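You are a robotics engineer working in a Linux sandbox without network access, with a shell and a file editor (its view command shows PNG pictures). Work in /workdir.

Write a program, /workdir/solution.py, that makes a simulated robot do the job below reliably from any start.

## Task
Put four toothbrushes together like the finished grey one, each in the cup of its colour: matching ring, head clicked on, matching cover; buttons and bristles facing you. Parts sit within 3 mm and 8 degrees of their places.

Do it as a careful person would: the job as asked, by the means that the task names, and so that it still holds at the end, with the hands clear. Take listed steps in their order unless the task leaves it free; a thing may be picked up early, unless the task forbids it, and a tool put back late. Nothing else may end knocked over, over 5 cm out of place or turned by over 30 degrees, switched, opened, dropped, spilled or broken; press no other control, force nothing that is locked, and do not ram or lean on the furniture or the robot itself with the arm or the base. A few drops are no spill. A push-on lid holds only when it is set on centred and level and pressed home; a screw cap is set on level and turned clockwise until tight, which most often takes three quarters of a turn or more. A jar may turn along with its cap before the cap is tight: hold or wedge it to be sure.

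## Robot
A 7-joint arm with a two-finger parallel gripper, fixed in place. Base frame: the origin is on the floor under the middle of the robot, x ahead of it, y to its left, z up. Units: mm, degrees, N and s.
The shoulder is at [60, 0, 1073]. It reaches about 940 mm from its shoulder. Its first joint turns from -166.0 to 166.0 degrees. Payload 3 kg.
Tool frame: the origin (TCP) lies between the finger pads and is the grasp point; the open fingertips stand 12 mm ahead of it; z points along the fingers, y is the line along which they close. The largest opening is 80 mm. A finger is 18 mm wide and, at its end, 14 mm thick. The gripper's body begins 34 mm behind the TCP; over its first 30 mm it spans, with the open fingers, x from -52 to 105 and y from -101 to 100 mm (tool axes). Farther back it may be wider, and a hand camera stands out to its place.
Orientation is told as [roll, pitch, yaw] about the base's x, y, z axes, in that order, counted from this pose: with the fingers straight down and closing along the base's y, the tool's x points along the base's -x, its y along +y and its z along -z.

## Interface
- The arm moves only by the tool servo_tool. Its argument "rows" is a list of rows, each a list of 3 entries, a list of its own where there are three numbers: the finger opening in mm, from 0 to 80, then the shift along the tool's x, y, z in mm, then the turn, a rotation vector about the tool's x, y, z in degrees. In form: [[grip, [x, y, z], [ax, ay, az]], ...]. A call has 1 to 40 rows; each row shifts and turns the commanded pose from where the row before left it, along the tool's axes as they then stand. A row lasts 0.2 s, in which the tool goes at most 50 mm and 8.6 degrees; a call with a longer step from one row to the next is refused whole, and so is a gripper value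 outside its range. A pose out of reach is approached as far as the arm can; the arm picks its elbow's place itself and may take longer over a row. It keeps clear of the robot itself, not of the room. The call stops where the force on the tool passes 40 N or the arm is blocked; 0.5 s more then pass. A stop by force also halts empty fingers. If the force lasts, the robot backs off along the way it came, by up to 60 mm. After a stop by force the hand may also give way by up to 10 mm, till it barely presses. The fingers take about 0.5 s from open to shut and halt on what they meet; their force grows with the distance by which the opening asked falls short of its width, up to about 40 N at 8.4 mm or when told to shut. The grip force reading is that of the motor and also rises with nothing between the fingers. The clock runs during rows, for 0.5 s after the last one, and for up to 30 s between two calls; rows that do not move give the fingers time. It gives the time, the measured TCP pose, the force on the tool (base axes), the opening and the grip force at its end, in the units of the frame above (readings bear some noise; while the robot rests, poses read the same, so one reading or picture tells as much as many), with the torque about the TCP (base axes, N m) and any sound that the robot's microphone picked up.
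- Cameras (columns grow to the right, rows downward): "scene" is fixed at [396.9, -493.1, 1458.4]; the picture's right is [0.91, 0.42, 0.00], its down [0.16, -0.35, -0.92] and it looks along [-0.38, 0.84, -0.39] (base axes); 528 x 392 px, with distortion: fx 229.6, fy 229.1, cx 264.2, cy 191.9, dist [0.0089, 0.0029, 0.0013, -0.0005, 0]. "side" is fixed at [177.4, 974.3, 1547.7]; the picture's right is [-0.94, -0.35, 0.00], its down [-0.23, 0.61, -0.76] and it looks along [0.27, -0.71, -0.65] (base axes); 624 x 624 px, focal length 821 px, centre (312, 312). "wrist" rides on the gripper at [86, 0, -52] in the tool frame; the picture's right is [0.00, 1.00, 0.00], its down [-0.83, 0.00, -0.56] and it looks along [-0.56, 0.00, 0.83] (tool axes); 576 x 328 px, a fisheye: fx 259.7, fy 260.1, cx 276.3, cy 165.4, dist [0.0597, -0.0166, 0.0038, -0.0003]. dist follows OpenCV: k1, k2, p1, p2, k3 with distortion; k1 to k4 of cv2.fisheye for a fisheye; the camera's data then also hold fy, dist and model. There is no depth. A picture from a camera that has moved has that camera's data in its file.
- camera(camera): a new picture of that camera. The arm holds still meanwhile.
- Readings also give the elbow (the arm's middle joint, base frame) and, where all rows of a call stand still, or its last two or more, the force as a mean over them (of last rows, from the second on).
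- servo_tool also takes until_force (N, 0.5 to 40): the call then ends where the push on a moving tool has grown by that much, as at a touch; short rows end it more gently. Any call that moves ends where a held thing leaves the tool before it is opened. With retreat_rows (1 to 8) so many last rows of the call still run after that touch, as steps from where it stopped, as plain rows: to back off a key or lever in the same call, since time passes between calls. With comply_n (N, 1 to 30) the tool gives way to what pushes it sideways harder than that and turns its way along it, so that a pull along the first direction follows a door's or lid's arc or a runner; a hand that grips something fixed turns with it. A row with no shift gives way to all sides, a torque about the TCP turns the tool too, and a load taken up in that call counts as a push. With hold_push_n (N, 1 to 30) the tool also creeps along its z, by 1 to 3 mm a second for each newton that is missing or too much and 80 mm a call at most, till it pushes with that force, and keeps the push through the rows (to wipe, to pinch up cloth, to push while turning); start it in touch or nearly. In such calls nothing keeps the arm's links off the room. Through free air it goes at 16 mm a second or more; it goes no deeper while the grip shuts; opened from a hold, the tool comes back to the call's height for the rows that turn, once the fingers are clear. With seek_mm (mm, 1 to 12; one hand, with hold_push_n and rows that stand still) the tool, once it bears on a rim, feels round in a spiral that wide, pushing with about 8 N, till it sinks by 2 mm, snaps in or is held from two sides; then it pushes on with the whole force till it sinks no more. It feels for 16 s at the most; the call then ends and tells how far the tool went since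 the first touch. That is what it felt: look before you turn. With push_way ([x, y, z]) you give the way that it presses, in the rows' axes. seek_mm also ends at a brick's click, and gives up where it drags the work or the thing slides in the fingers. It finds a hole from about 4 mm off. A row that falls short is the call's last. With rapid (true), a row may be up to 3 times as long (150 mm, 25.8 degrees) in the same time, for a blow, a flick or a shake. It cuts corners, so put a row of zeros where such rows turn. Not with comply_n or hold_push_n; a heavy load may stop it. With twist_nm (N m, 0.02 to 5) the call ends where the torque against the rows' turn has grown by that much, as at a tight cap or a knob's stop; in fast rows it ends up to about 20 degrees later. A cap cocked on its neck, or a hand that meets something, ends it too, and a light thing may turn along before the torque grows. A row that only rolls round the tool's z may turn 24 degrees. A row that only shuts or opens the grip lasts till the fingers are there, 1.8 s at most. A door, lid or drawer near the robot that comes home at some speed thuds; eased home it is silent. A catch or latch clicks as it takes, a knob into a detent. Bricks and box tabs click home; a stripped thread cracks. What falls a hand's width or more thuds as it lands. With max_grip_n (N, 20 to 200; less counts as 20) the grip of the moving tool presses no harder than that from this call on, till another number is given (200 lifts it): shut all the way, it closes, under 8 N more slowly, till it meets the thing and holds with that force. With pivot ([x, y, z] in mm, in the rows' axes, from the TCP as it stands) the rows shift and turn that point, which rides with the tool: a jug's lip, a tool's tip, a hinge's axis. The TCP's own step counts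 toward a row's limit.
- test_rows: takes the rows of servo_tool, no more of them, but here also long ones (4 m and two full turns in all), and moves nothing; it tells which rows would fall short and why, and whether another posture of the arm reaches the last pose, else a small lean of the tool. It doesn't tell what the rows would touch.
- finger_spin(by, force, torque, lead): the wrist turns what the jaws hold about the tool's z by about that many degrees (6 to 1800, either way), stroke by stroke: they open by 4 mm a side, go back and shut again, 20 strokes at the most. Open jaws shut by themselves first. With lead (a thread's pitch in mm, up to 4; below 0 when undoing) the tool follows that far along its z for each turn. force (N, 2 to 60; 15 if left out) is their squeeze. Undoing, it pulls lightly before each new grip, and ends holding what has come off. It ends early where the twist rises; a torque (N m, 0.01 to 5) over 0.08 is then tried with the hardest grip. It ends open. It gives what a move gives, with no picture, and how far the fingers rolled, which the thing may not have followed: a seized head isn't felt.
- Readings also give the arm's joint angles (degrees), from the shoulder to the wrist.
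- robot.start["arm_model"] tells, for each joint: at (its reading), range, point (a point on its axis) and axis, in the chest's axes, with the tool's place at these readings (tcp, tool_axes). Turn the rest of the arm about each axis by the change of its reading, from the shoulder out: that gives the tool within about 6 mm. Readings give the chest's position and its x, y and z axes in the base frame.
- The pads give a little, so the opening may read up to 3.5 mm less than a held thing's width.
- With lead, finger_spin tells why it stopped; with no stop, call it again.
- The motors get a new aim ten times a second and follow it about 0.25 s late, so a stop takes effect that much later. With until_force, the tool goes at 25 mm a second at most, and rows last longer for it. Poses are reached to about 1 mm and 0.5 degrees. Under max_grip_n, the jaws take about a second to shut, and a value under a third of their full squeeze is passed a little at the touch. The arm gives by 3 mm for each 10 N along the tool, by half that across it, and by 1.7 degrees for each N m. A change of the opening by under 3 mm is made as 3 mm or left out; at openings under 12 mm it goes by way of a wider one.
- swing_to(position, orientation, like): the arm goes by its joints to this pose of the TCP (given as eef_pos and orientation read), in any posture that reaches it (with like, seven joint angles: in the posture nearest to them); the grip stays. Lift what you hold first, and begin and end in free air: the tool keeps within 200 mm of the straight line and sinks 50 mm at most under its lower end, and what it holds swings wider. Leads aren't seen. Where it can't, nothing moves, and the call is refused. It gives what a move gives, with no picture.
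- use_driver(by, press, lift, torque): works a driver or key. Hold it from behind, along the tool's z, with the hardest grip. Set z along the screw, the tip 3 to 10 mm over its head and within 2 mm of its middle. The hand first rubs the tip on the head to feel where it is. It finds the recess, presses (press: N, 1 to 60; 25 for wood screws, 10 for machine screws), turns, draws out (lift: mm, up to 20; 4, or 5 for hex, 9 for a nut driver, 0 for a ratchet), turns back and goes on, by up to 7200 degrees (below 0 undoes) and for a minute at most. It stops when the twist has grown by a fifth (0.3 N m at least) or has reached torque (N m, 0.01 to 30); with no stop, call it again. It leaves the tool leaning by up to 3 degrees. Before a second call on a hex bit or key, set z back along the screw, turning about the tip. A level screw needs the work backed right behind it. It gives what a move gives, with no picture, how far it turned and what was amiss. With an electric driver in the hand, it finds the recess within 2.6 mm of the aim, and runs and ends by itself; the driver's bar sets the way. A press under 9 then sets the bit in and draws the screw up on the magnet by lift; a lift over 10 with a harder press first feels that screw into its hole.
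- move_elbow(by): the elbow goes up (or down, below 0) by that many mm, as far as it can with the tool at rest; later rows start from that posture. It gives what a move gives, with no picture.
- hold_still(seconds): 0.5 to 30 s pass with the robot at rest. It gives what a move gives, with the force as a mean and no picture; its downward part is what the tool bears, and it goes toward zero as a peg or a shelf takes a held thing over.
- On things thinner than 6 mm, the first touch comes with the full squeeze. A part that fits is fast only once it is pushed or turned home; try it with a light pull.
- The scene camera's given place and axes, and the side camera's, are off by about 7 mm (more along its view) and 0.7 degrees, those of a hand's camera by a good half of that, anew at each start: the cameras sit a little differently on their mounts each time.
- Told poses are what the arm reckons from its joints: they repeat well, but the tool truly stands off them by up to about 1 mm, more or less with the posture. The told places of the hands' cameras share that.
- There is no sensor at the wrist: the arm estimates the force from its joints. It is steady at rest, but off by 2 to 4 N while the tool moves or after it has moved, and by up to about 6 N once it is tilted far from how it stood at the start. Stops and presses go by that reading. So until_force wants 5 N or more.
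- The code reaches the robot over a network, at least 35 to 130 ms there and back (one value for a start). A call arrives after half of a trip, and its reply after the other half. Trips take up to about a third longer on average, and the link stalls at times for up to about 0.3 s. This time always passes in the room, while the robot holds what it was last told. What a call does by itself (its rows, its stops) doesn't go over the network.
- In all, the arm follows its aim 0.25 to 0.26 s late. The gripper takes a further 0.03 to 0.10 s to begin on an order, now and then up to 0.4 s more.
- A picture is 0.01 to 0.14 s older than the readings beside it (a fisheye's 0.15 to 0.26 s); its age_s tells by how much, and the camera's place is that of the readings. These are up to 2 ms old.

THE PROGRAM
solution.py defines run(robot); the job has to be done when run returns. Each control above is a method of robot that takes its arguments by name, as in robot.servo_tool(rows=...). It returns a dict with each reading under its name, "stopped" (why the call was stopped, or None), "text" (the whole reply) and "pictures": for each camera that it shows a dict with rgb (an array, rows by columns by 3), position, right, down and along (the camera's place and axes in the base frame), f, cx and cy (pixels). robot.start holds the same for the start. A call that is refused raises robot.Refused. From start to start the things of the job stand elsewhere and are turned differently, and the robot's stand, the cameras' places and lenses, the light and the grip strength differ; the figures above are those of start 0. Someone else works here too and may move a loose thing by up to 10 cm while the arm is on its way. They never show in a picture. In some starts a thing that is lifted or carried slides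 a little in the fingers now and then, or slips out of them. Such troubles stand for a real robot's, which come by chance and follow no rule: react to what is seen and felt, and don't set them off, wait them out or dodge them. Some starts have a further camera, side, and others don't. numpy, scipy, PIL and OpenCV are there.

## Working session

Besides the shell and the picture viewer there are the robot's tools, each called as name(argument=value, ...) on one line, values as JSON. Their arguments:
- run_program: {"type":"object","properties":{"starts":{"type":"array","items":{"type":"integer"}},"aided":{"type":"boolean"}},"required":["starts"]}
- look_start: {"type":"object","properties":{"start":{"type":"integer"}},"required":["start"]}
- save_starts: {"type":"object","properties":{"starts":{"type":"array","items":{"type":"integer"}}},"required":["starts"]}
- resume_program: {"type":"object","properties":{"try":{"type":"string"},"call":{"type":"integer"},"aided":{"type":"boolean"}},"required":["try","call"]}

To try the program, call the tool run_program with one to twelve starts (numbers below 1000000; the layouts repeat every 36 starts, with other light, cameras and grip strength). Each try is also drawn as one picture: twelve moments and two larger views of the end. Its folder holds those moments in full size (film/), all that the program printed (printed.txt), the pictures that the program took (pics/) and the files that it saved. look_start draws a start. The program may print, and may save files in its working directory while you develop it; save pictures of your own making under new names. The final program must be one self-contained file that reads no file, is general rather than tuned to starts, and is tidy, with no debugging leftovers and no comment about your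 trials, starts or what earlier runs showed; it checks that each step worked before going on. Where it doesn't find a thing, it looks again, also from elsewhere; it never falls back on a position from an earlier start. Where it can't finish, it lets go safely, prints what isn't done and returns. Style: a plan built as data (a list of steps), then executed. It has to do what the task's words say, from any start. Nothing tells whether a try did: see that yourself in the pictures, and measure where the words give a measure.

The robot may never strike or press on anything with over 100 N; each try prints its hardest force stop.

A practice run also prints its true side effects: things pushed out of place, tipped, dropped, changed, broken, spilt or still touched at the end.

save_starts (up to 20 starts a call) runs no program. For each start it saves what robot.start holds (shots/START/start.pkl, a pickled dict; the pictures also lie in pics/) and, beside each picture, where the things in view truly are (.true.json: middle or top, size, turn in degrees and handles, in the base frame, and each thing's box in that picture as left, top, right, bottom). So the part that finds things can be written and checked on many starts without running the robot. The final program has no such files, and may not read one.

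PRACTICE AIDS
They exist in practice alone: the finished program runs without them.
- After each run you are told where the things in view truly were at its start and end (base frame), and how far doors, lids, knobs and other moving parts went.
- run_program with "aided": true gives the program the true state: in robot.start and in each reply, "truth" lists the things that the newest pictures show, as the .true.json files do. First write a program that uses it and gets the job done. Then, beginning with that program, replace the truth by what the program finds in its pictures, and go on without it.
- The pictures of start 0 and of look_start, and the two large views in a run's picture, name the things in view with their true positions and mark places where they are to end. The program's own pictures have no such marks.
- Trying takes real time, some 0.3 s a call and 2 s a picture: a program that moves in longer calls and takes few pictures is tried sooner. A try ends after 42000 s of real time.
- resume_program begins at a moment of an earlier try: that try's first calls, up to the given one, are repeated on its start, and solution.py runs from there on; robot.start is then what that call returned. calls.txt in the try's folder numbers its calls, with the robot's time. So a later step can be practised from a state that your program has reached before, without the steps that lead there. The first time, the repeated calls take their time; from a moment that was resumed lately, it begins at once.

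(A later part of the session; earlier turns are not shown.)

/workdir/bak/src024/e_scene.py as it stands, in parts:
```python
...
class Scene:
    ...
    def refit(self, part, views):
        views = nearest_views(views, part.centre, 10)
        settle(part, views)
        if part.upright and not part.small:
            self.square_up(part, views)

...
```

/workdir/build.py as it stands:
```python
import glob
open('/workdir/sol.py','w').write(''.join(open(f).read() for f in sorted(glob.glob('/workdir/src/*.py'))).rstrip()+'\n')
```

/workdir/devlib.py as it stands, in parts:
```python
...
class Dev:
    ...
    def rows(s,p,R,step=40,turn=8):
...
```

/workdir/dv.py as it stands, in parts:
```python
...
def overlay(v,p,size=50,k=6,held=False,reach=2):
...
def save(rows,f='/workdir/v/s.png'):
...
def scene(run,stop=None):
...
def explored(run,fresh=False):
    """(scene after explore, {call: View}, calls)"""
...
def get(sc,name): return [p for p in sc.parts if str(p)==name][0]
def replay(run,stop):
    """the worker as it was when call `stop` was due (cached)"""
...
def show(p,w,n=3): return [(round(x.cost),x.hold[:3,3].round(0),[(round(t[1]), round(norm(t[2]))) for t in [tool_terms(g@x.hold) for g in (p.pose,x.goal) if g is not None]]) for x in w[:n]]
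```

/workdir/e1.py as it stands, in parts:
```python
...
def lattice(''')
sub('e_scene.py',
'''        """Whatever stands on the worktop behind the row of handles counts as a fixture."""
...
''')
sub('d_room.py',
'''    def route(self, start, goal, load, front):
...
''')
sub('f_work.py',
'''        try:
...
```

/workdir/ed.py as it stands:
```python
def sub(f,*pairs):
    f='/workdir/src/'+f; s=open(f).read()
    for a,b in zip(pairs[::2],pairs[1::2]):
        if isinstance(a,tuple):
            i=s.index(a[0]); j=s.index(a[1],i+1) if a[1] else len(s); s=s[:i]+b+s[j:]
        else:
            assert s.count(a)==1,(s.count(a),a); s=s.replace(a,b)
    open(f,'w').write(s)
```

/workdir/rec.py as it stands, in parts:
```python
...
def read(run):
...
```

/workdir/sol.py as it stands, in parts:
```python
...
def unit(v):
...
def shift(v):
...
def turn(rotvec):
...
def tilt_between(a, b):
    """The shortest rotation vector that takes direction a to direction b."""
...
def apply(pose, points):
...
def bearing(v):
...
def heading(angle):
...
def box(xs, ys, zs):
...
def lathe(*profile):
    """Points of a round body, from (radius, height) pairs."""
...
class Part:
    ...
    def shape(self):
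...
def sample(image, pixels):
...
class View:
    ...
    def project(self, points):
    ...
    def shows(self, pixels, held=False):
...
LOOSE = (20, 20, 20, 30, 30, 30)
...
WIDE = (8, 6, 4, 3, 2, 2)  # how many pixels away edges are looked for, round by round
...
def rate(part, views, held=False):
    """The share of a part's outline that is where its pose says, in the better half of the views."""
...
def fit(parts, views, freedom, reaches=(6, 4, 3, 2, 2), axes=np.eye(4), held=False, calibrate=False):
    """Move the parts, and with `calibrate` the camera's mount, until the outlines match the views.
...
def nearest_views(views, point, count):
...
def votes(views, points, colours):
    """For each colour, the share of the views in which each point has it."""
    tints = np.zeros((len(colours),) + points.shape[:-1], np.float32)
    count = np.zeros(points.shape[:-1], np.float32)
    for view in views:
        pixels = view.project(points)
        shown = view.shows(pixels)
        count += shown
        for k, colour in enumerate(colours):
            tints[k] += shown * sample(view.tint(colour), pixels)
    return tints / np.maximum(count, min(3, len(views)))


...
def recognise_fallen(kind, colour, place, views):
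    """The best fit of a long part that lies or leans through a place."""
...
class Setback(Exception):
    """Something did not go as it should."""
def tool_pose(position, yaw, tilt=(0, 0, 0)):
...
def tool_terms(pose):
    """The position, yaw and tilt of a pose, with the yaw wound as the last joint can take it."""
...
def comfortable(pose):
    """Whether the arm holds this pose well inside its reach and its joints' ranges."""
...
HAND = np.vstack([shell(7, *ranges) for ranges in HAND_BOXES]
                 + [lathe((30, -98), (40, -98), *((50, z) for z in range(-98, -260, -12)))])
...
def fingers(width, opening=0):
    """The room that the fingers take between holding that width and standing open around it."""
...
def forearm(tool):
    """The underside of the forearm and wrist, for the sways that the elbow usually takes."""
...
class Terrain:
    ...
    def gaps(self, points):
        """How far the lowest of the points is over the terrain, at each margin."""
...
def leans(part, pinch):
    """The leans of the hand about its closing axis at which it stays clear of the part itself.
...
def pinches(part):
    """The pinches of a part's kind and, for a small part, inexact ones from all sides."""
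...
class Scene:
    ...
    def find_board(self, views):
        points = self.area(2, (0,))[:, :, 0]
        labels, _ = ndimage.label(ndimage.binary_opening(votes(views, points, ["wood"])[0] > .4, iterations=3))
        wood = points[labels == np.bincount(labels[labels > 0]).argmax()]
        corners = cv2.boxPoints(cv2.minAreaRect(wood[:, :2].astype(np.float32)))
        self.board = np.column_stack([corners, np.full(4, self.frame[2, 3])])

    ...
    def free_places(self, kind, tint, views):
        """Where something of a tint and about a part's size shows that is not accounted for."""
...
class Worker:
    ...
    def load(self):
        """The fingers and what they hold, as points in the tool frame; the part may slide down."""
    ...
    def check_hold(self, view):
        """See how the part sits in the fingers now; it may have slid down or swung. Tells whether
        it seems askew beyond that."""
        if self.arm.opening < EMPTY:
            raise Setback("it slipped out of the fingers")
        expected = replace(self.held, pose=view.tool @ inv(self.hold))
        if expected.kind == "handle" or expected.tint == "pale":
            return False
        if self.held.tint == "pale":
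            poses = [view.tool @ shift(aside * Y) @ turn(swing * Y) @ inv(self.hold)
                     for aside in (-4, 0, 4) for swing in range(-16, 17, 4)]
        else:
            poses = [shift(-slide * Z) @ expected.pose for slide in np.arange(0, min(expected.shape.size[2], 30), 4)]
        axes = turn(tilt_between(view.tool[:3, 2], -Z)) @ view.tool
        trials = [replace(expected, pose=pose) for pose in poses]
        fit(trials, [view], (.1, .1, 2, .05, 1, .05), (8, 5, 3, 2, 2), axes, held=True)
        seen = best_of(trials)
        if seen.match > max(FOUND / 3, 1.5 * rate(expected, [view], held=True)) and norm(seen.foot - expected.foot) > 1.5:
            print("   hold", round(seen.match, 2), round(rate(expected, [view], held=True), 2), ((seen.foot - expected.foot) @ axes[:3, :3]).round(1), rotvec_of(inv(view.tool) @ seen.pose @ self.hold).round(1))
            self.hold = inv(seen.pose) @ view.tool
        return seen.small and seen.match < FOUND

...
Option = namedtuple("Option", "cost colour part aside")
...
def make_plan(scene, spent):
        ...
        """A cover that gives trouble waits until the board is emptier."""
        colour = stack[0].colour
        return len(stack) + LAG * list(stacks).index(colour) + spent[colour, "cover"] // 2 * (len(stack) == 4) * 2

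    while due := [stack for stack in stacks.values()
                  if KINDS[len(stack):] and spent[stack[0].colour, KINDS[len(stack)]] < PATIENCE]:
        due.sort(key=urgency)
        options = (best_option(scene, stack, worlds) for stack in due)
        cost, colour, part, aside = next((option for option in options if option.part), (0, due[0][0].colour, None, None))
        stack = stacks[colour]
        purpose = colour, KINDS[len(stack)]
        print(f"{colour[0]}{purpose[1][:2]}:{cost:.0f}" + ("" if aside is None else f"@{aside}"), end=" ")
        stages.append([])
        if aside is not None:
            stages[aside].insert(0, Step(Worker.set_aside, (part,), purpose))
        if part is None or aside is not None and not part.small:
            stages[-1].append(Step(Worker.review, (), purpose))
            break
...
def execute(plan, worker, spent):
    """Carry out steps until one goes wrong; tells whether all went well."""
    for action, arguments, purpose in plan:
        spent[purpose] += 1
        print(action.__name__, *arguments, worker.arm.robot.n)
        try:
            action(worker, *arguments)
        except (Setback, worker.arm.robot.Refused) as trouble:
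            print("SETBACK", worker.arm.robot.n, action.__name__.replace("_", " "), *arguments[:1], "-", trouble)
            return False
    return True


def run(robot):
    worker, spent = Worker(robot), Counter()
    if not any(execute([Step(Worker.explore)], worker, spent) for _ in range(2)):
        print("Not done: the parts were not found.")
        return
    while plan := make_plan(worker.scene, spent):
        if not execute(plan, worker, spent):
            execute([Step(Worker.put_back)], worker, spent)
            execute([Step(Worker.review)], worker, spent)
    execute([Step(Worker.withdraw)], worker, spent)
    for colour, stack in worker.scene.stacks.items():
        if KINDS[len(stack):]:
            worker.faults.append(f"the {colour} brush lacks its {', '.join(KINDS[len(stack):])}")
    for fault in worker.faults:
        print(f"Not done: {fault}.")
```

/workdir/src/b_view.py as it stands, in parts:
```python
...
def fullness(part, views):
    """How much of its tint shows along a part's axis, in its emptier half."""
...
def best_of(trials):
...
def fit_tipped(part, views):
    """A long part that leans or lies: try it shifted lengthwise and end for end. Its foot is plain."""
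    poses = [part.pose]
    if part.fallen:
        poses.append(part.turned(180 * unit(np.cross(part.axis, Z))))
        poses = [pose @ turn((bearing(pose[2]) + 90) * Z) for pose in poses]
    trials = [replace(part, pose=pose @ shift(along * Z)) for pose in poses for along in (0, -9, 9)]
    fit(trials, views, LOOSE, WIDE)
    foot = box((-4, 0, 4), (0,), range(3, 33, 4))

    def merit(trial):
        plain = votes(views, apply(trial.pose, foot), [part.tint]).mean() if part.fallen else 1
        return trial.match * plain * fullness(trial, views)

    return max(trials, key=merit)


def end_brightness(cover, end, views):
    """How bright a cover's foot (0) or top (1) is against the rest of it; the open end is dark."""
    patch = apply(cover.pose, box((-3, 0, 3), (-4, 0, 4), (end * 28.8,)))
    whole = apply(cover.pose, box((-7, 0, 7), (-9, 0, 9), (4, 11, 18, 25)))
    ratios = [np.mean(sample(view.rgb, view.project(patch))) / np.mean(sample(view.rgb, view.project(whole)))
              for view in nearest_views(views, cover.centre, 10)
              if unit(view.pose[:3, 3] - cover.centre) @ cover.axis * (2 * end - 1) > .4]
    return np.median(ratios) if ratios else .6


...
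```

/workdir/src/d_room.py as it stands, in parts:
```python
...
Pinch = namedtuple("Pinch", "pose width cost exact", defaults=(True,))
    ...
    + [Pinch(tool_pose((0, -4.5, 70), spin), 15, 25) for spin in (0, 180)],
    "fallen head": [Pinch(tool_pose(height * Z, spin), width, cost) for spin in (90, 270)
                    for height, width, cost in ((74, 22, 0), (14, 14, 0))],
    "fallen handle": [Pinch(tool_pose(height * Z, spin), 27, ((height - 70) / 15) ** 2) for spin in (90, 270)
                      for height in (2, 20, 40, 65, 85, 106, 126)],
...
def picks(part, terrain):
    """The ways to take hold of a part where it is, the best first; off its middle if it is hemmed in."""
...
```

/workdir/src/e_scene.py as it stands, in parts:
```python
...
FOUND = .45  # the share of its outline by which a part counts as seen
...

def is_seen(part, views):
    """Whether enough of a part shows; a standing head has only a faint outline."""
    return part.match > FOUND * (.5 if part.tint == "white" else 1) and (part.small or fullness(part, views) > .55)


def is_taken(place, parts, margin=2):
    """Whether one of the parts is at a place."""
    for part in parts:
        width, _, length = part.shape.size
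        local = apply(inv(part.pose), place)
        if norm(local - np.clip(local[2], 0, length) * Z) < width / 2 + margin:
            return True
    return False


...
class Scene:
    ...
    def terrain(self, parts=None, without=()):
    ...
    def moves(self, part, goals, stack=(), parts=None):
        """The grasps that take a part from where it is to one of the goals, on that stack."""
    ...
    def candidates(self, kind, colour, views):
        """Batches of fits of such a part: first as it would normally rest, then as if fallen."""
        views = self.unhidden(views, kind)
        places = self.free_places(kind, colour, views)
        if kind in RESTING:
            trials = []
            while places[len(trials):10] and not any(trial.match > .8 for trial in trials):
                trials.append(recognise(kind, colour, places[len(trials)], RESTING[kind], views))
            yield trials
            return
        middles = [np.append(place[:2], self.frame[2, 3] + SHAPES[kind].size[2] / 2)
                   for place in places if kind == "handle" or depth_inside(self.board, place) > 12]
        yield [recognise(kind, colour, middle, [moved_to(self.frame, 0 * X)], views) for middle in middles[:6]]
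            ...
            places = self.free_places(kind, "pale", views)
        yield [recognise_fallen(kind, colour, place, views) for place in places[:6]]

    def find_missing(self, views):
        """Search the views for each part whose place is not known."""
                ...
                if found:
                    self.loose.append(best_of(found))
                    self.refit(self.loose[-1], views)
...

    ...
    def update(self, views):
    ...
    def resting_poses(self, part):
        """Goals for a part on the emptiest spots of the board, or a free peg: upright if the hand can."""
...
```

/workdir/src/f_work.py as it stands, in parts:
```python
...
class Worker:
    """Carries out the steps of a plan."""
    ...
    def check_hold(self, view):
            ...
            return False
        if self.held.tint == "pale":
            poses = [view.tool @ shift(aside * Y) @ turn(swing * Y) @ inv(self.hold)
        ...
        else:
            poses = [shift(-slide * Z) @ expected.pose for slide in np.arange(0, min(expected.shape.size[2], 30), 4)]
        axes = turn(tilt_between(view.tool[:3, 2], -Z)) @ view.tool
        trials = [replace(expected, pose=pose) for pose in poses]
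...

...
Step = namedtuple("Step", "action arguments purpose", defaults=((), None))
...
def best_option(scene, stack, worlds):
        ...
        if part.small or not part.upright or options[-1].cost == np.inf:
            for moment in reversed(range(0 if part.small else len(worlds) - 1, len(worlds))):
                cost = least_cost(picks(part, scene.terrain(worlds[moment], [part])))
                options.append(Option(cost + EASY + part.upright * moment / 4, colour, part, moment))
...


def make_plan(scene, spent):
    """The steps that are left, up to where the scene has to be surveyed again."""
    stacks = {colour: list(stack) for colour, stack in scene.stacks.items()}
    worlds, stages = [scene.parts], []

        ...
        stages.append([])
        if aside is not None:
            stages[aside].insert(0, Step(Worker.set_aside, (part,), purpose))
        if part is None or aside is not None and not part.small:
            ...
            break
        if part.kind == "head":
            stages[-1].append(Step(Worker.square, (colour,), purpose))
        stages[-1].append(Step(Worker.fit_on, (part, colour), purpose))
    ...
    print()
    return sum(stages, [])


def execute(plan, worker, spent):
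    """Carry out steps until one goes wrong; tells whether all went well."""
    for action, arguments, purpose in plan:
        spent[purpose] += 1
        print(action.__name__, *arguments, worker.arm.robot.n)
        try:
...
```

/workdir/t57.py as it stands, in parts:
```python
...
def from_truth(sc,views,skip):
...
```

```bash
cd /workdir && cat > t61.py <<'E'
from dv import *
E=pickle.load(open('fallen_views.pkl','rb'))
def rough(p,views,zs,r):
    lines=apply(p.pose,lathe(*((r,z) for z in zs))).reshape(len(zs),-1,3)[:,::3]
    out=[]
    for v in views:
        px=v.project(lines)
        if v.shows(px).all():
            g=np.log(sample(v.rgb,px)[...,0]+10); out.append(abs(np.diff(g,2,axis=0)).mean())
    return np.median(out) if out else np.nan
D={0:-93,1:-89,2:-89,3:-68,4:-120,5:150,9:-98,10:148,12:100,16:-149,17:150,19:163,21:161,24:139,25:120,28:122,29:-115}
for j,(run,k,sc,surveys,close) in enumerate(E):
    if 'head' not in k[0]: continue
    views=nearest_views(surveys[0],np.array(k[1]),10)
    p=recognise_fallen('head','white',np.array(k[1]),views)
    s=f'{j} dir {bearing(p.axis):.0f} ({D.get(j)}) '
    for vs in (views,close[:4]):
        if vs:
            fit([p],vs,LOOSE,WIDE)
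            s+=' | '+' '.join(f'{rough(p,vs,range(4,21,2),r):.3f}/{rough(p,vs,range(64,81,2),r):.3f}' for r in (4,5.5))
    print(s,flush=True)
    for v in surveys[0]+close: v._tints.clear()
E
python t61.py 2>&1 | grep -v "Deprec\|pickle"
```

```text
0 dir -93 (-93)  | 0.016/0.031 0.019/0.051 | 0.035/0.033 0.035/0.139
1 dir -89 (-89)  | 0.016/0.044 0.018/0.060 | 0.033/0.094 0.035/0.220
2 dir -90 (-89)  | 0.018/0.041 0.020/0.056 | 0.036/0.132 0.033/0.276
3 dir -68 (-68)  | 0.010/0.039 0.011/0.051
4 dir -120 (-120)  | 0.010/0.016 0.011/0.019 | 0.027/0.019 0.023/0.026
5 dir 150 (150)  | 0.010/0.017 0.012/0.018 | 0.017/0.022 0.021/0.029
9 dir -98 (-98)  | 0.020/0.100 0.019/0.085 | 0.028/0.452 0.030/0.400
10 dir 148 (148)  | 0.023/0.051 0.025/0.045 | 0.033/0.716 0.028/0.441
12 dir 100 (100)  | 0.009/0.020 0.010/0.022
16 dir -149 (-149)  | 0.017/0.091 0.021/0.077 | 0.030/0.450 0.034/0.374
17 dir 150 (150)  | 0.023/0.080 0.023/0.080 | 0.028/0.495 0.028/0.362
19 dir 163 (163)  | 0.017/0.079 0.021/0.085 | 0.016/0.272 0.021/0.339
21 dir 161 (161)  | 0.016/0.055 0.019/0.062 | 0.017/0.248 0.019/0.393
22 dir 161 (None)  | 0.016/0.059 0.018/0.067 | 0.047/0.199 0.044/0.330
23 dir 159 (None)  | 0.017/0.055 0.021/0.060 | 0.015/0.221 0.020/0.364
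24 dir 140 (139)  | 0.008/0.013 0.010/0.020 | 0.009/0.027 0.013/0.043
25 dir 120 (120)  | 0.008/0.016 0.012/0.028 | 0.008/0.018 0.010/0.036
26 dir -16 (None)  | 0.020/0.060 0.021/0.056 | 0.047/0.247 0.042/0.251
27 dir 151 (None)  | 0.022/0.054 0.020/0.057 | 0.023/0.347 0.023/0.296
28 dir -72 (122)  | 0.014/0.030 0.013/0.033 | nan/nan nan/nan
29 dir -107 (-115)  | 0.019/0.046 0.022/0.047 | 0.093/0.566 0.139/0.497
31 dir 138 (None)  | 0.009/0.087 0.011/0.117 | 0.016/0.259 0.017/0.350
34 dir 121 (None)  | 0.009/0.069 0.010/0.072 | 0.014/0.322 0.014/0.380
35 dir 139 (None)  | 0.012/0.119 0.014/0.132 | 0.018/0.207 0.022/0.391
```

```bash
cd /workdir && cat > t62.py <<'E'
exec(open('t61.py').read().split('D={')[0])
run,k,sc,surveys,close=E[28]; rows=[]
for s in surveys:
    views=nearest_views(s,np.array(k[1]),10)
    p=Part('head','white',shift(k[1])@turn(tilt_between(Z,heading(122)-.1*Z))@shift(-42*Z)); fit([p],views,LOOSE,WIDE)
    print(p.centre-k[1],bearing(p.axis),p.match,[(round(rough(p,[v],range(4,21,2),5.5),3),round(rough(p,[v],range(64,81,2),5.5),3)) for v in views])
    rows.append([overlay(v,p,120,2) for v in views[:6]])
save(rows)
E
python t62.py 2>&1 | grep -v "Deprec\|pickle"
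```

```text
[-4.16 -2.37  2.24] 127.5166772739228 0.3885127183040922 [(0.046, 0.141), (0.047, 0.093), (0.06, 0.111), (0.04, 0.091), (0.032, 0.136), (0.09, 0.149), (0.026, 0.074), (0.057, 0.142), (0.022, 0.049), (0.031, 0.101)]
[-4.41 -1.52  1.21] 127.13463452665182 0.46571895086046033 [(0.037, 0.123), (0.133, 0.065), (0.023, 0.057), (0.026, 0.053), (0.043, 0.117), (0.022, 0.054), (0.02, 0.046), (0.023, 0.031), (0.018, 0.033), (0.014, 0.059)]
[-4.07 -2.6   3.06] 127.995144715083 0.343796190987983 [(0.096, nan), (0.038, 0.157), (0.036, 0.058), (0.032, 0.115), (0.104, 0.18), (0.03, 0.096), (0.054, 0.085), (0.037, 0.092), (0.033, 0.046), (0.019, 0.054)]
```

View /workdir/v/s.png

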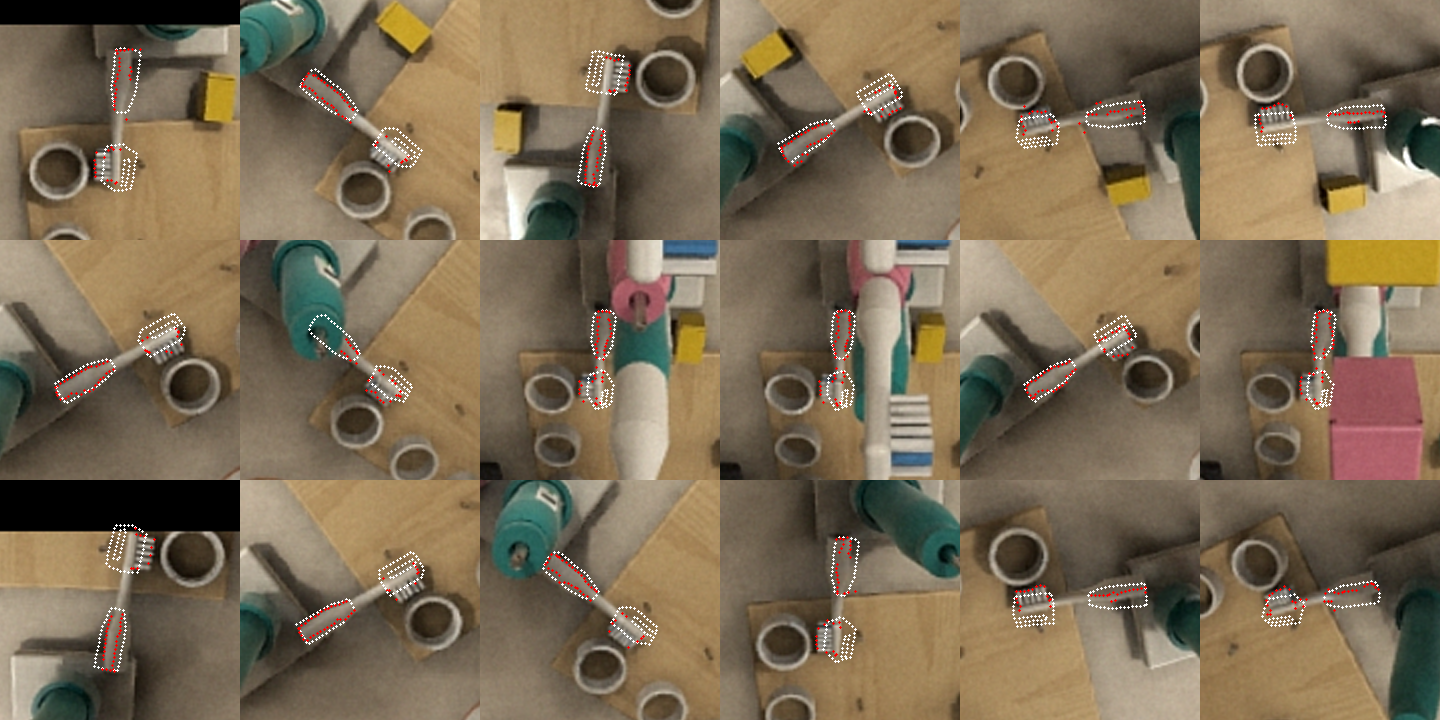

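```bash
cd /workdir && python - <<'E'
import ed
ed.sub('b_view.py',
('    foot = box((-4, 0, 4), (0,), range(3, 33, 4))','def end_brightness'),
'''    return max(trials, key=lambda trial: credit(trial, views))


def credit(part, views):
    """How believable a fit is. A long part is full of its tint, and a lying head is streaky at its top."""
    if part.tint != "pale":
        return part.match * (part.small or fullness(part, views))
    ends = lathe(*((5.5, low + z) for low in (4, 64) for z in range(0, 17, 2))).reshape(2, 9, -1, 3)
    levels = np.log([sample(view.rgb, view.project(apply(part.pose, ends)))[..., 0] + 10
                     for view in nearest_views(views, part.centre, 10) or views])
    foot, top = np.median(abs(np.diff(levels, 2, axis=2)).mean((2, 3)), axis=0) + 1e-3
    return part.match * fullness(part, views) * min(top / foot, 2) / 2


''')
E
cat > t58.py <<'E'
from dv import *
exec(open('t57.py').read().split('sel=')[0].split('from dv import *')[1])
for j,(run,k,sc,surveys,close) in enumerate(E):
    if 'head' in k[0] and j%2==int(sys.argv[1]):
      for views in surveys[:1+2*(j in (12,28,29))]:
        from_truth(sc,views,k[1])
        b=[recognise_fallen('head','white',p,views) for p in sc.free_places('head','pale',views)[:6]]
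        print(j,[(round(norm(p.centre-k[1])),round(bearing(p.axis)),round(p.match,2),round(float(credit(p,views)),2),round(float(fullness(p,sc.first_sight[0])),2)) for p in sorted(b,key=lambda p:norm(p.centre-k[1])) if credit(p,views)>.15],flush=True)
        [v._tints.clear() for v in views]
    [v._tints.clear() for v in sc.first_sight[0]]
E
python build.py; (timeout 500 python t58.py 0 2>&1 | grep -v Deprec > o1.txt) & (sleep 2; timeout 500 python t58.py 1 2>&1 | grep -v Deprec> o2.txt); wait; sort -n o1.txt o2.txt
```

```text
0 [(3, -93, 0.52, 0.52, 0.08), (3, -93, 0.57, 0.57, 0.08)]
1 [(2, -89, 0.63, 0.63, 0.0), (2, -89, 0.63, 0.63, 0.0)]
2 [(3, -90, 0.62, 0.62, 0.0), (3, -90, 0.61, 0.61, 0.0)]
3 [(3, -68, 0.79, 0.79, 0.26), (3, -68, 0.8, 0.8, 0.26), (193, 166, 0.21, 0.17, 0.13)]
4 [(3, -120, 0.76, 0.66, 0.0), (3, -120, 0.77, 0.65, 0.0)]
5 [(3, 150, 0.7, 0.56, 0.0), (4, 150, 0.68, 0.58, 0.0), (148, -17, 0.23, 0.18, 0.18)]
9 [(2, -98, 0.74, 0.74, 0.02), (2, -98, 0.74, 0.74, 0.02)]
10 [(1, 148, 0.56, 0.47, 0.0), (2, 148, 0.57, 0.47, 0.0), (51, -132, 0.33, 0.33, 0.87), (148, -17, 0.24, 0.16, 0.12)]
12 [(4, 100, 0.51, 0.3, 0.15), (300, -61, 0.2, 0.18, 0.94), (573, 5, 0.29, 0.19, 0.1)]
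12 [(4, 100, 0.54, 0.4, 0.16), (4, 100, 0.55, 0.41, 0.15), (291, 129, 0.26, 0.25, 0.97)]
12 [(4, 100, 0.54, 0.41, 0.15), (4, 100, 0.54, 0.41, 0.15), (326, 40, 0.3, 0.3, 1.0), (548, -2, 0.52, 0.27, 0.65)]
16 [(3, -149, 0.59, 0.59, 0.14), (3, -149, 0.6, 0.6, 0.14)]
17 [(2, 150, 0.59, 0.59, 0.0), (2, 150, 0.6, 0.6, 0.0), (56, -129, 0.26, 0.25, 0.61)]
19 [(2, 163, 0.61, 0.61, 0.0), (2, 163, 0.61, 0.61, 0.0), (134, 129, 0.32, 0.2, 0.12)]
21 [(2, 161, 0.58, 0.58, 0.0), (2, 161, 0.6, 0.6, 0.0)]
22 [(2, 161, 0.6, 0.6, 0.0), (2, 161, 0.61, 0.61, 0.0)]
23 [(2, 159, 0.54, 0.54, 0.0), (2, 159, 0.54, 0.54, 0.0)]
24 [(3, 139, 0.59, 0.57, 0.0), (4, 140, 0.57, 0.55, 0.0)]
25 [(3, 121, 0.7, 0.7, 0.0), (3, 120, 0.73, 0.73, 0.0)]
26 [(2, -16, 0.76, 0.76, 0.09), (2, -16, 0.8, 0.8, 0.09)]
27 [(2, 151, 0.74, 0.74, 0.0), (2, 151, 0.74, 0.74, 0.0), (147, -18, 0.21, 0.16, 0.15)]
28 [(4, 126, 0.47, 0.47, 0.16), (4, 127, 0.52, 0.52, 0.17), (137, -70, 0.35, 0.2, 0.4), (170, -16, 0.29, 0.21, 0.08), (232, -39, 0.32, 0.2, 0.2)]
28 [(5, 131, 0.44, 0.44, 0.14), (5, 132, 0.43, 0.43, 0.14), (220, -38, 0.28, 0.2, 0.31)]
28 [(6, 127, 0.34, 0.34, 0.15), (6, 128, 0.4, 0.4, 0.15)]
29 [(282, 130, 0.31, 0.17, 0.95)]
29 [(4, -107, 0.45, 0.36, 0.25), (165, 140, 0.37, 0.29, 1.0), (282, -50, 0.27, 0.2, 1.0), (306, 167, 0.25, 0.23, 1.0), (350, -177, 0.32, 0.32, 1.0)]
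29 [(4, -108, 0.57, 0.56, 0.24), (4, -107, 0.58, 0.58, 0.24), (243, -93, 0.44, 0.19, 0.35), (303, -50, 0.34, 0.24, 0.83)]
31 [(2, 138, 0.53, 0.53, 0.0), (2, 138, 0.56, 0.56, 0.0), (2, 138, 0.56, 0.56, 0.0)]
34 [(2, 121, 0.72, 0.72, 0.0), (2, 121, 0.75, 0.75, 0.0)]
35 [(3, 139, 0.66, 0.66, 0.11), (167, 165, 0.26, 0.16, 0.1)]
```

```bash
cd /workdir && python - <<'E'
import ed
ed.sub('e_scene.py',
('def is_seen','def is_taken'),'''def is_seen(part, views):
    if part.kind == "head":  # its outline is faint
        return credit(part, views) > (.25 if part.fallen else .17)
    return part.match > FOUND


''',
'self.loose.append(best_of(found))','self.loose.append(max(found, key=partial(credit, views=views)))',
'for place in places[:6]]\n\n    def find_missing','for place in places[:8]]\n\n    def find_missing')
ed.sub('b_view.py','return max(trials, key=lambda trial: credit(trial, views))','return max(trials, key=partial(credit, views=views))',
' and end for end. Its foot is plain.',' and end for end.')
ed.sub('d_room.py',
('    "fallen head": [','    "fallen handle"'),'''    "fallen head": [Pinch(tool_pose(height * Z, spin), 22 if height > 60 else 14, ((height - 42) / 12) ** 2)
                    for spin in (90, 270) for height in (3, 16, 31, 46, 72, 83)],
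''')
ed.sub('f_work.py',
('        if self.held.tint == "pale":','        axes = turn('),'''        poses = [shift(-slide * Z) @ expected.pose for slide in np.arange(0, min(expected.shape.size[2], 30), 4)]
''',
'''            for moment in reversed(range(0 if part.small else len(worlds) - 1, len(worlds))):
''','''            earliest = 0 if part.small or not part.upright else len(worlds) - 1
            for moment in reversed(range(earliest, len(worlds))):
''',
('        if aside is not None:\n','        if part.kind == "head":\n            stages'),'''        review = Step(Worker.review, (), purpose)
        if part is None:
            return sum(stages, []) + [review]
        if aside is not None:
            stages[aside].insert(0, Step(Worker.set_aside, (part,), purpose))
            if not part.small:
                return sum(stages[:aside], []) + [stages[aside][0], review]
''',
'''    stacks = {colour: list(stack) for colour, stack in scene.stacks.items()}
''','''    stacks = {colour: list(stack) for colour, stack in scene.stacks.items()}
''',
'''    print()
    return sum(stages, [])''','''    return sum(stages, [])''',
'''    for action, arguments, purpose in plan:
''','''    print()
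    for action, arguments, purpose in plan:
''')
E
cat > t60.py <<'E'
from dv import *
w=replay(sys.argv[1],int(sys.argv[2])); sc=w.scene
_,V,C=explored(sys.argv[1]); n=int(sys.argv[2])
vs=[V[i] for i in V if n-31<i<n]
for v in vs: v.camera=sc.camera
sc.update(vs)
for p in sc.loose:
    if p.kind=='head': print('HEAD',p.centre,p.axis,p.match,show(p,picks(p,sc.terrain(without=[p]))), show(p,sc.moves(p,sc.resting_poses(p))) if p.fallen else '')
print([(s.action.__name__,*map(str,s.arguments)) for s in make_plan(sc,Counter())])
E
python build.py; (python t60.py runs/028_start26 298 2>&1| tail -5) & (python t60.py runs/028_start32 222 2>&1| tail -7); wait
```

```text
   lost []
HEAD [422.04 547.55 910.03] [0. 0. 1.] 0.5902656839031389 [(3, array([ 0., -0., 68.]), [(45, 0)]), (6, array([ 0., -0., 68.]), [(45, 10)]), (6, array([ 0., -0., 68.]), [(45, 10)])] 
HEAD [570.97 417.42 880.82] [-0.59  0.78 -0.18] 0.38717515392697205 [(14, array([ 0., -5., 45.]), [(-53, 6)]), (19, array([ 0., -4., 45.]), [(-53, 1)]), (20, array([ 0., -5., 45.]), [(-53, 11)])] [(115, array([ 0., -5., 45.]), [(-53, 11), (-31, 1)]), (116, array([ 0., -5., 45.]), [(-53, 11), (-1, 1)]), (118, array([ 0., -5., 45.]), [(-53, 11), (-1, 1)])]
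phe:31 yco:32@1 the:34@2 [('square', 'pink'), ('fit_on', 'white head', 'pink'), ('set_aside', 'yellow cover'), ('fit_on', 'yellow cover', 'yellow'), ('set_aside', 'white head'), ('review',)]
   lost []
HEAD [502.17 538.92 910.61] [0. 0. 1.] 0.5379885287448313 [(12, array([ 0.,  0., 68.]), [(45, 30)]), (18, array([ 0.,  0., 68.]), [(45, 20)]), (19, array([ 0.,  0., 76.]), [(45, 30)])] 
HEAD [462.64 578.29 910.61] [0. 0. 1.] 0.46445828945828943 [(3, array([-0., -0., 68.]), [(45, 0)]), (7, array([-0., -0., 68.]), [(45, 10)]), (9, array([-0., -0., 68.]), [(45, 20)])] 
HEAD [422.89 618.33 910.61] [0. 0. 1.] 0.4243729023140788 [(3, array([ 0.,  0., 68.]), [(45, 0)]), (7, array([ 0.,  0., 68.]), [(45, 10)]), (9, array([ 0.,  0., 68.]), [(45, 20)])] 
HEAD [600.89 369.51 889.4 ] [-0.23 -0.78 -0.59] 0.5181195992698916 [] []
bhe:24 tha:26 pri:9 yhe:6 bco:24@0 tri:8 phe:6 yco:7 pco:6 the:0 [('set_aside', 'blue cover'), ('square', 'blue'), ('fit_on', 'white head', 'blue'), ('fit_on', 'teal handle', 'teal'), ('fit_on', 'pink ring', 'pink'), ('square', 'yellow'), ('fit_on', 'white head', 'yellow'), ('fit_on', 'blue cover', 'blue'), ('fit_on', 'teal ring', 'teal'), ('square', 'pink'), ('fit_on', 'white head', 'pink'), ('fit_on', 'yellow cover', 'yellow'), ('fit_on', 'pink cover', 'pink'), ('review',)]
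```

```bash
cd /workdir && cat > t63.py <<'E'
from dv import *
w=replay('runs/028_start32',222); sc=w.scene
pose=shift((600.89,369.51,889.4))@turn(tilt_between(Z,unit(np.array([-0.23,-0.78,-0.59]))))@shift(-42*Z); pose=pose@turn((bearing(pose[2])+90)*Z)
p=Part('head','white',pose); T=sc.terrain()
for pinch in pinches(p):
    fp=fingers(pinch.width); out=[]
    for lean in leans(p,pinch):
        tool=shift(4*Z)@p.pose@pinch.pose@turn(lean*Y); t=tool_terms(tool)
        if norm(t[2])<50 and tool[1,2]>0 and pinch.pose[2,3]>40: out.append((round(t[1]),round(norm(t[2])),int(comfortable(tool)),round(T.gaps(apply(tool,fp))[0]),round(T.gaps(apply(tool,HAND))[0]),round(T.gaps(forearm(tool))[-2])))
    print(pinch.pose[2,3],out)
print([(str(q),q.centre) for q in sc.loose])
E
python t63.py 2>&1 | tail -7
```

```text
3.0 []
16.0 []
31.0 []
46.0 [(74, 46, 1, -124, -98, 101), (74, 41, 1, -125, -96, 94), (74, 36, 1, -126, -98, 92), (74, 31, 1, -128, -114, 96), (74, 26, 1, -129, -114, 105), (74, 21, 1, -22, -117, 116), (74, 16, 1, -23, -117, 128), (74, 11, 1, -24, -118, 133), (74, 6, 1, -24, -119, 129), (74, 1, 1, -25, -119, 129)]
72.0 [(74, 46, 1, -17, -26, 94), (74, 41, 1, -17, -17, 87), (74, 36, 1, -17, -98, 83), (74, 31, 1, -15, -98, 84), (74, 26, 1, -15, -101, 91), (74, 21, 1, -14, -101, 101), (74, 16, 1, -14, -103, 113), (74, 11, 1, -14, -103, 122), (74, 6, 1, -14, -110, 117)]
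83.0 [(74, 46, 1, -15, -33, 90), (74, 41, 1, -16, -23, 84), (74, 36, 1, -17, -14, 79), (74, 31, 1, -16, -4, 80), (74, 26, 1, -17, 1, 86), (74, 21, 1, -18, -105, 95), (74, 16, 1, -18, -106, 107), (74, 11, 1, -19, -108, 116), (74, 6, 1, -20, -109, 111)]
[('teal handle', array([538.92, 576.24, 936.19])), ('pink cover', array([347.18, 570.19, 882.6 ])), ('teal cover', array([313.15, 518.62, 874.64])), ('blue cover', array([529.05, 365.74, 874.27])), ('pink ring', array([471.07, 372.69, 864.08])), ('teal ring', array([452.07, 534.82, 872.63])), ('white head', array([502.17, 538.93, 910.61])), ('white head', array([462.64, 578.3 , 910.61])), ('white head', array([422.89, 618.33, 910.61])), ('yellow cover', array([478.27, 432.44, 881.99]))]
```

```bash
cd /workdir && python - <<'E'
import ed,re,glob
ed.sub('b_view.py',
'return tints / np.maximum(count, min(3, len(views)))','return tints / np.maximum(count, np.clip(len(views), 1, 3))',
'''    if part.tint != "pale":
        return part.match''','''    views = nearest_views(views, part.centre, 10)
    if part.tint != "pale" or not views:
        return part.match''',
'''    levels = np.log([sample(view.rgb, view.project(apply(part.pose, ends)))[..., 0] + 10
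                     for view in nearest_views(views, part.centre, 10) or views])
''','''    levels = np.log([sample(view.rgb, view.project(apply(part.pose, ends)))[..., 0] + 10 for view in views])
''')
ed.sub('e_scene.py',
'''        labels, _ = ndimage.label(ndimage.binary_opening(votes(views, points, ["wood"])[0] > .4, iterations=3))
''','''        labels, count = ndimage.label(ndimage.binary_opening(votes(views, points, ["wood"])[0] > .4, iterations=3))
        if not count:
            raise Setback("the board is not seen")
''')
ed.sub('f_work.py',
'''*arguments[:1], "-", trouble)
''','''*arguments[:1], "-", trouble)
            print("Setback in", action.__name__.replace("_", " "), *arguments[:1], "-", trouble)  # final
''',
'''        if seen.match > max(FOUND / 3, 1.5 * rate(expected, [view], held=True)) and norm(seen.foot - expected.foot) > 1.5:
''','''        fits_better = seen.match > max(FOUND / 3, 1.5 * rate(expected, [view], held=True))
        if fits_better and norm(seen.foot - expected.foot) > 1.5:
''',
'''        cost, colour, part, aside = next((option for option in options if option.part), (0, due[0][0].colour, None, None))
''','''        nothing = Option(np.inf, due[0][0].colour, None, None)
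        cost, colour, part, aside = next((option for option in options if option.part), nothing)
''')
for f in glob.glob('src/*.py'):
    L=open(f).read().split('\n')
    for i,l in enumerate(L):
        if 'print(' in l and 'Not done' not in l and '# final' not in l: L[i]=l+'  # dev'
    open(f,'w').write('\n'.join(L))
E
cat build.py; cat > final.py <<'E'
"""src -> clean.py (self-contained)"""
import build,ast
L=[l.replace('  # final','') for l in open('sol.py').read().split('\n') if not l.endswith('# dev')]
s='\n'.join(L).rstrip()+'\n'
s=s.replace('        cost, colour, part, aside = next','        _, colour, part, aside = next')
open('clean.py','w').write(s); t=ast.parse(s)
for i,l in enumerate(s.split('\n')):
    if len(l)>120: print('long',i+1,len(l))
names=[n.id for n in ast.walk(t) if isinstance(n,ast.Name)]+[n.attr for n in ast.walk(t) if isinstance(n,ast.Attribute)]
for n in ast.walk(t):
    if isinstance(n,(ast.FunctionDef,ast.ClassDef)) and n.name not in names and not n.name.startswith('__'): print('unused',n.name)
    if isinstance(n,ast.alias) and (n.asname or n.name) not in names: print('unused',n.name)
for n in set(names):
    if n.isupper() and names.count(n)==1: print('once',n,end='; ')
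print(len(L),'lines')
E
python final.py; grep -n "print(" clean.py; cat lg.py; python -m pyflakes clean.py 2>&1 | head
```

```text
import glob
open('/workdir/sol.py','w').write(''.join(open(f).read() for f in sorted(glob.glob('/workdir/src/*.py'))).rstrip()+'\n')
unused run
once INTER_LINEAR; once BORDER_REPLICATE; once MORPH_ELLIPSE; once MORPH_TOPHAT; 1739 lines
1719:            print("Setback in", action.__name__.replace("_", " "), *arguments[:1], "-", trouble)
1727:        print("Not done: the parts were not found.")
1738:        print(f"Not done: {fault}.")
"""compact log: lg.py [-s] RUN...  (-s: only steps with setbacks)"""
import sys,re
for r in [a for a in sys.argv[1:] if a[0]!='-']:
    s=open(r+'/log.txt').read()
    s=s.replace('[0. 0. 0.] ','').replace('\n   ',' | ').replace('fit_on ','').replace('; the commanded pose is now the measured one','').replace(' (the readings are from after the stop)','')
    s=re.sub(r' \[[-\d.]+, [-\d.]+, ([-\d.]+)\]',r'',s); s=re.sub(r'(?<![\d])-?0\.(?=[ \]])','0',s); s=re.sub(r'(?<![\d])0\.(?=\d)','.',s); s=re.sub(' +',' ',s).replace('[ ','[').replace(' ]',']').replace(' [0 0 0]','')
    s=re.sub(r'\nSETBACK (\d+) [a-z ]+ -',r' !!\1',s); s=re.sub(r'\n(put_back|withdraw) \d+(?=\n)','',s); s=re.sub(r'\nreview \d+ \| lost \[\]','',s); s=re.sub(r'\n[\d\.inf ]*(?=\n)','',s)
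    print('==',r)
    for l in s.split('\n'):
        if '-s' not in sys.argv or '!!' in l or 'Not' in l or 'Error' in l or 'lost' in l: print(l if len(l)<330 else l[:200]+' ... '+l[-110:])
python3.13: No module named pyflakes
```

```bash
cd /workdir && rm hack.py && sed -i "s#^    s=open(r+'/log.txt').read()#    s=re.sub(r'\\\\nSetback in .*','',open(r+'/log.txt').read())#" lg.py && cp -r src bak/src029
```

```text
(no output)
```

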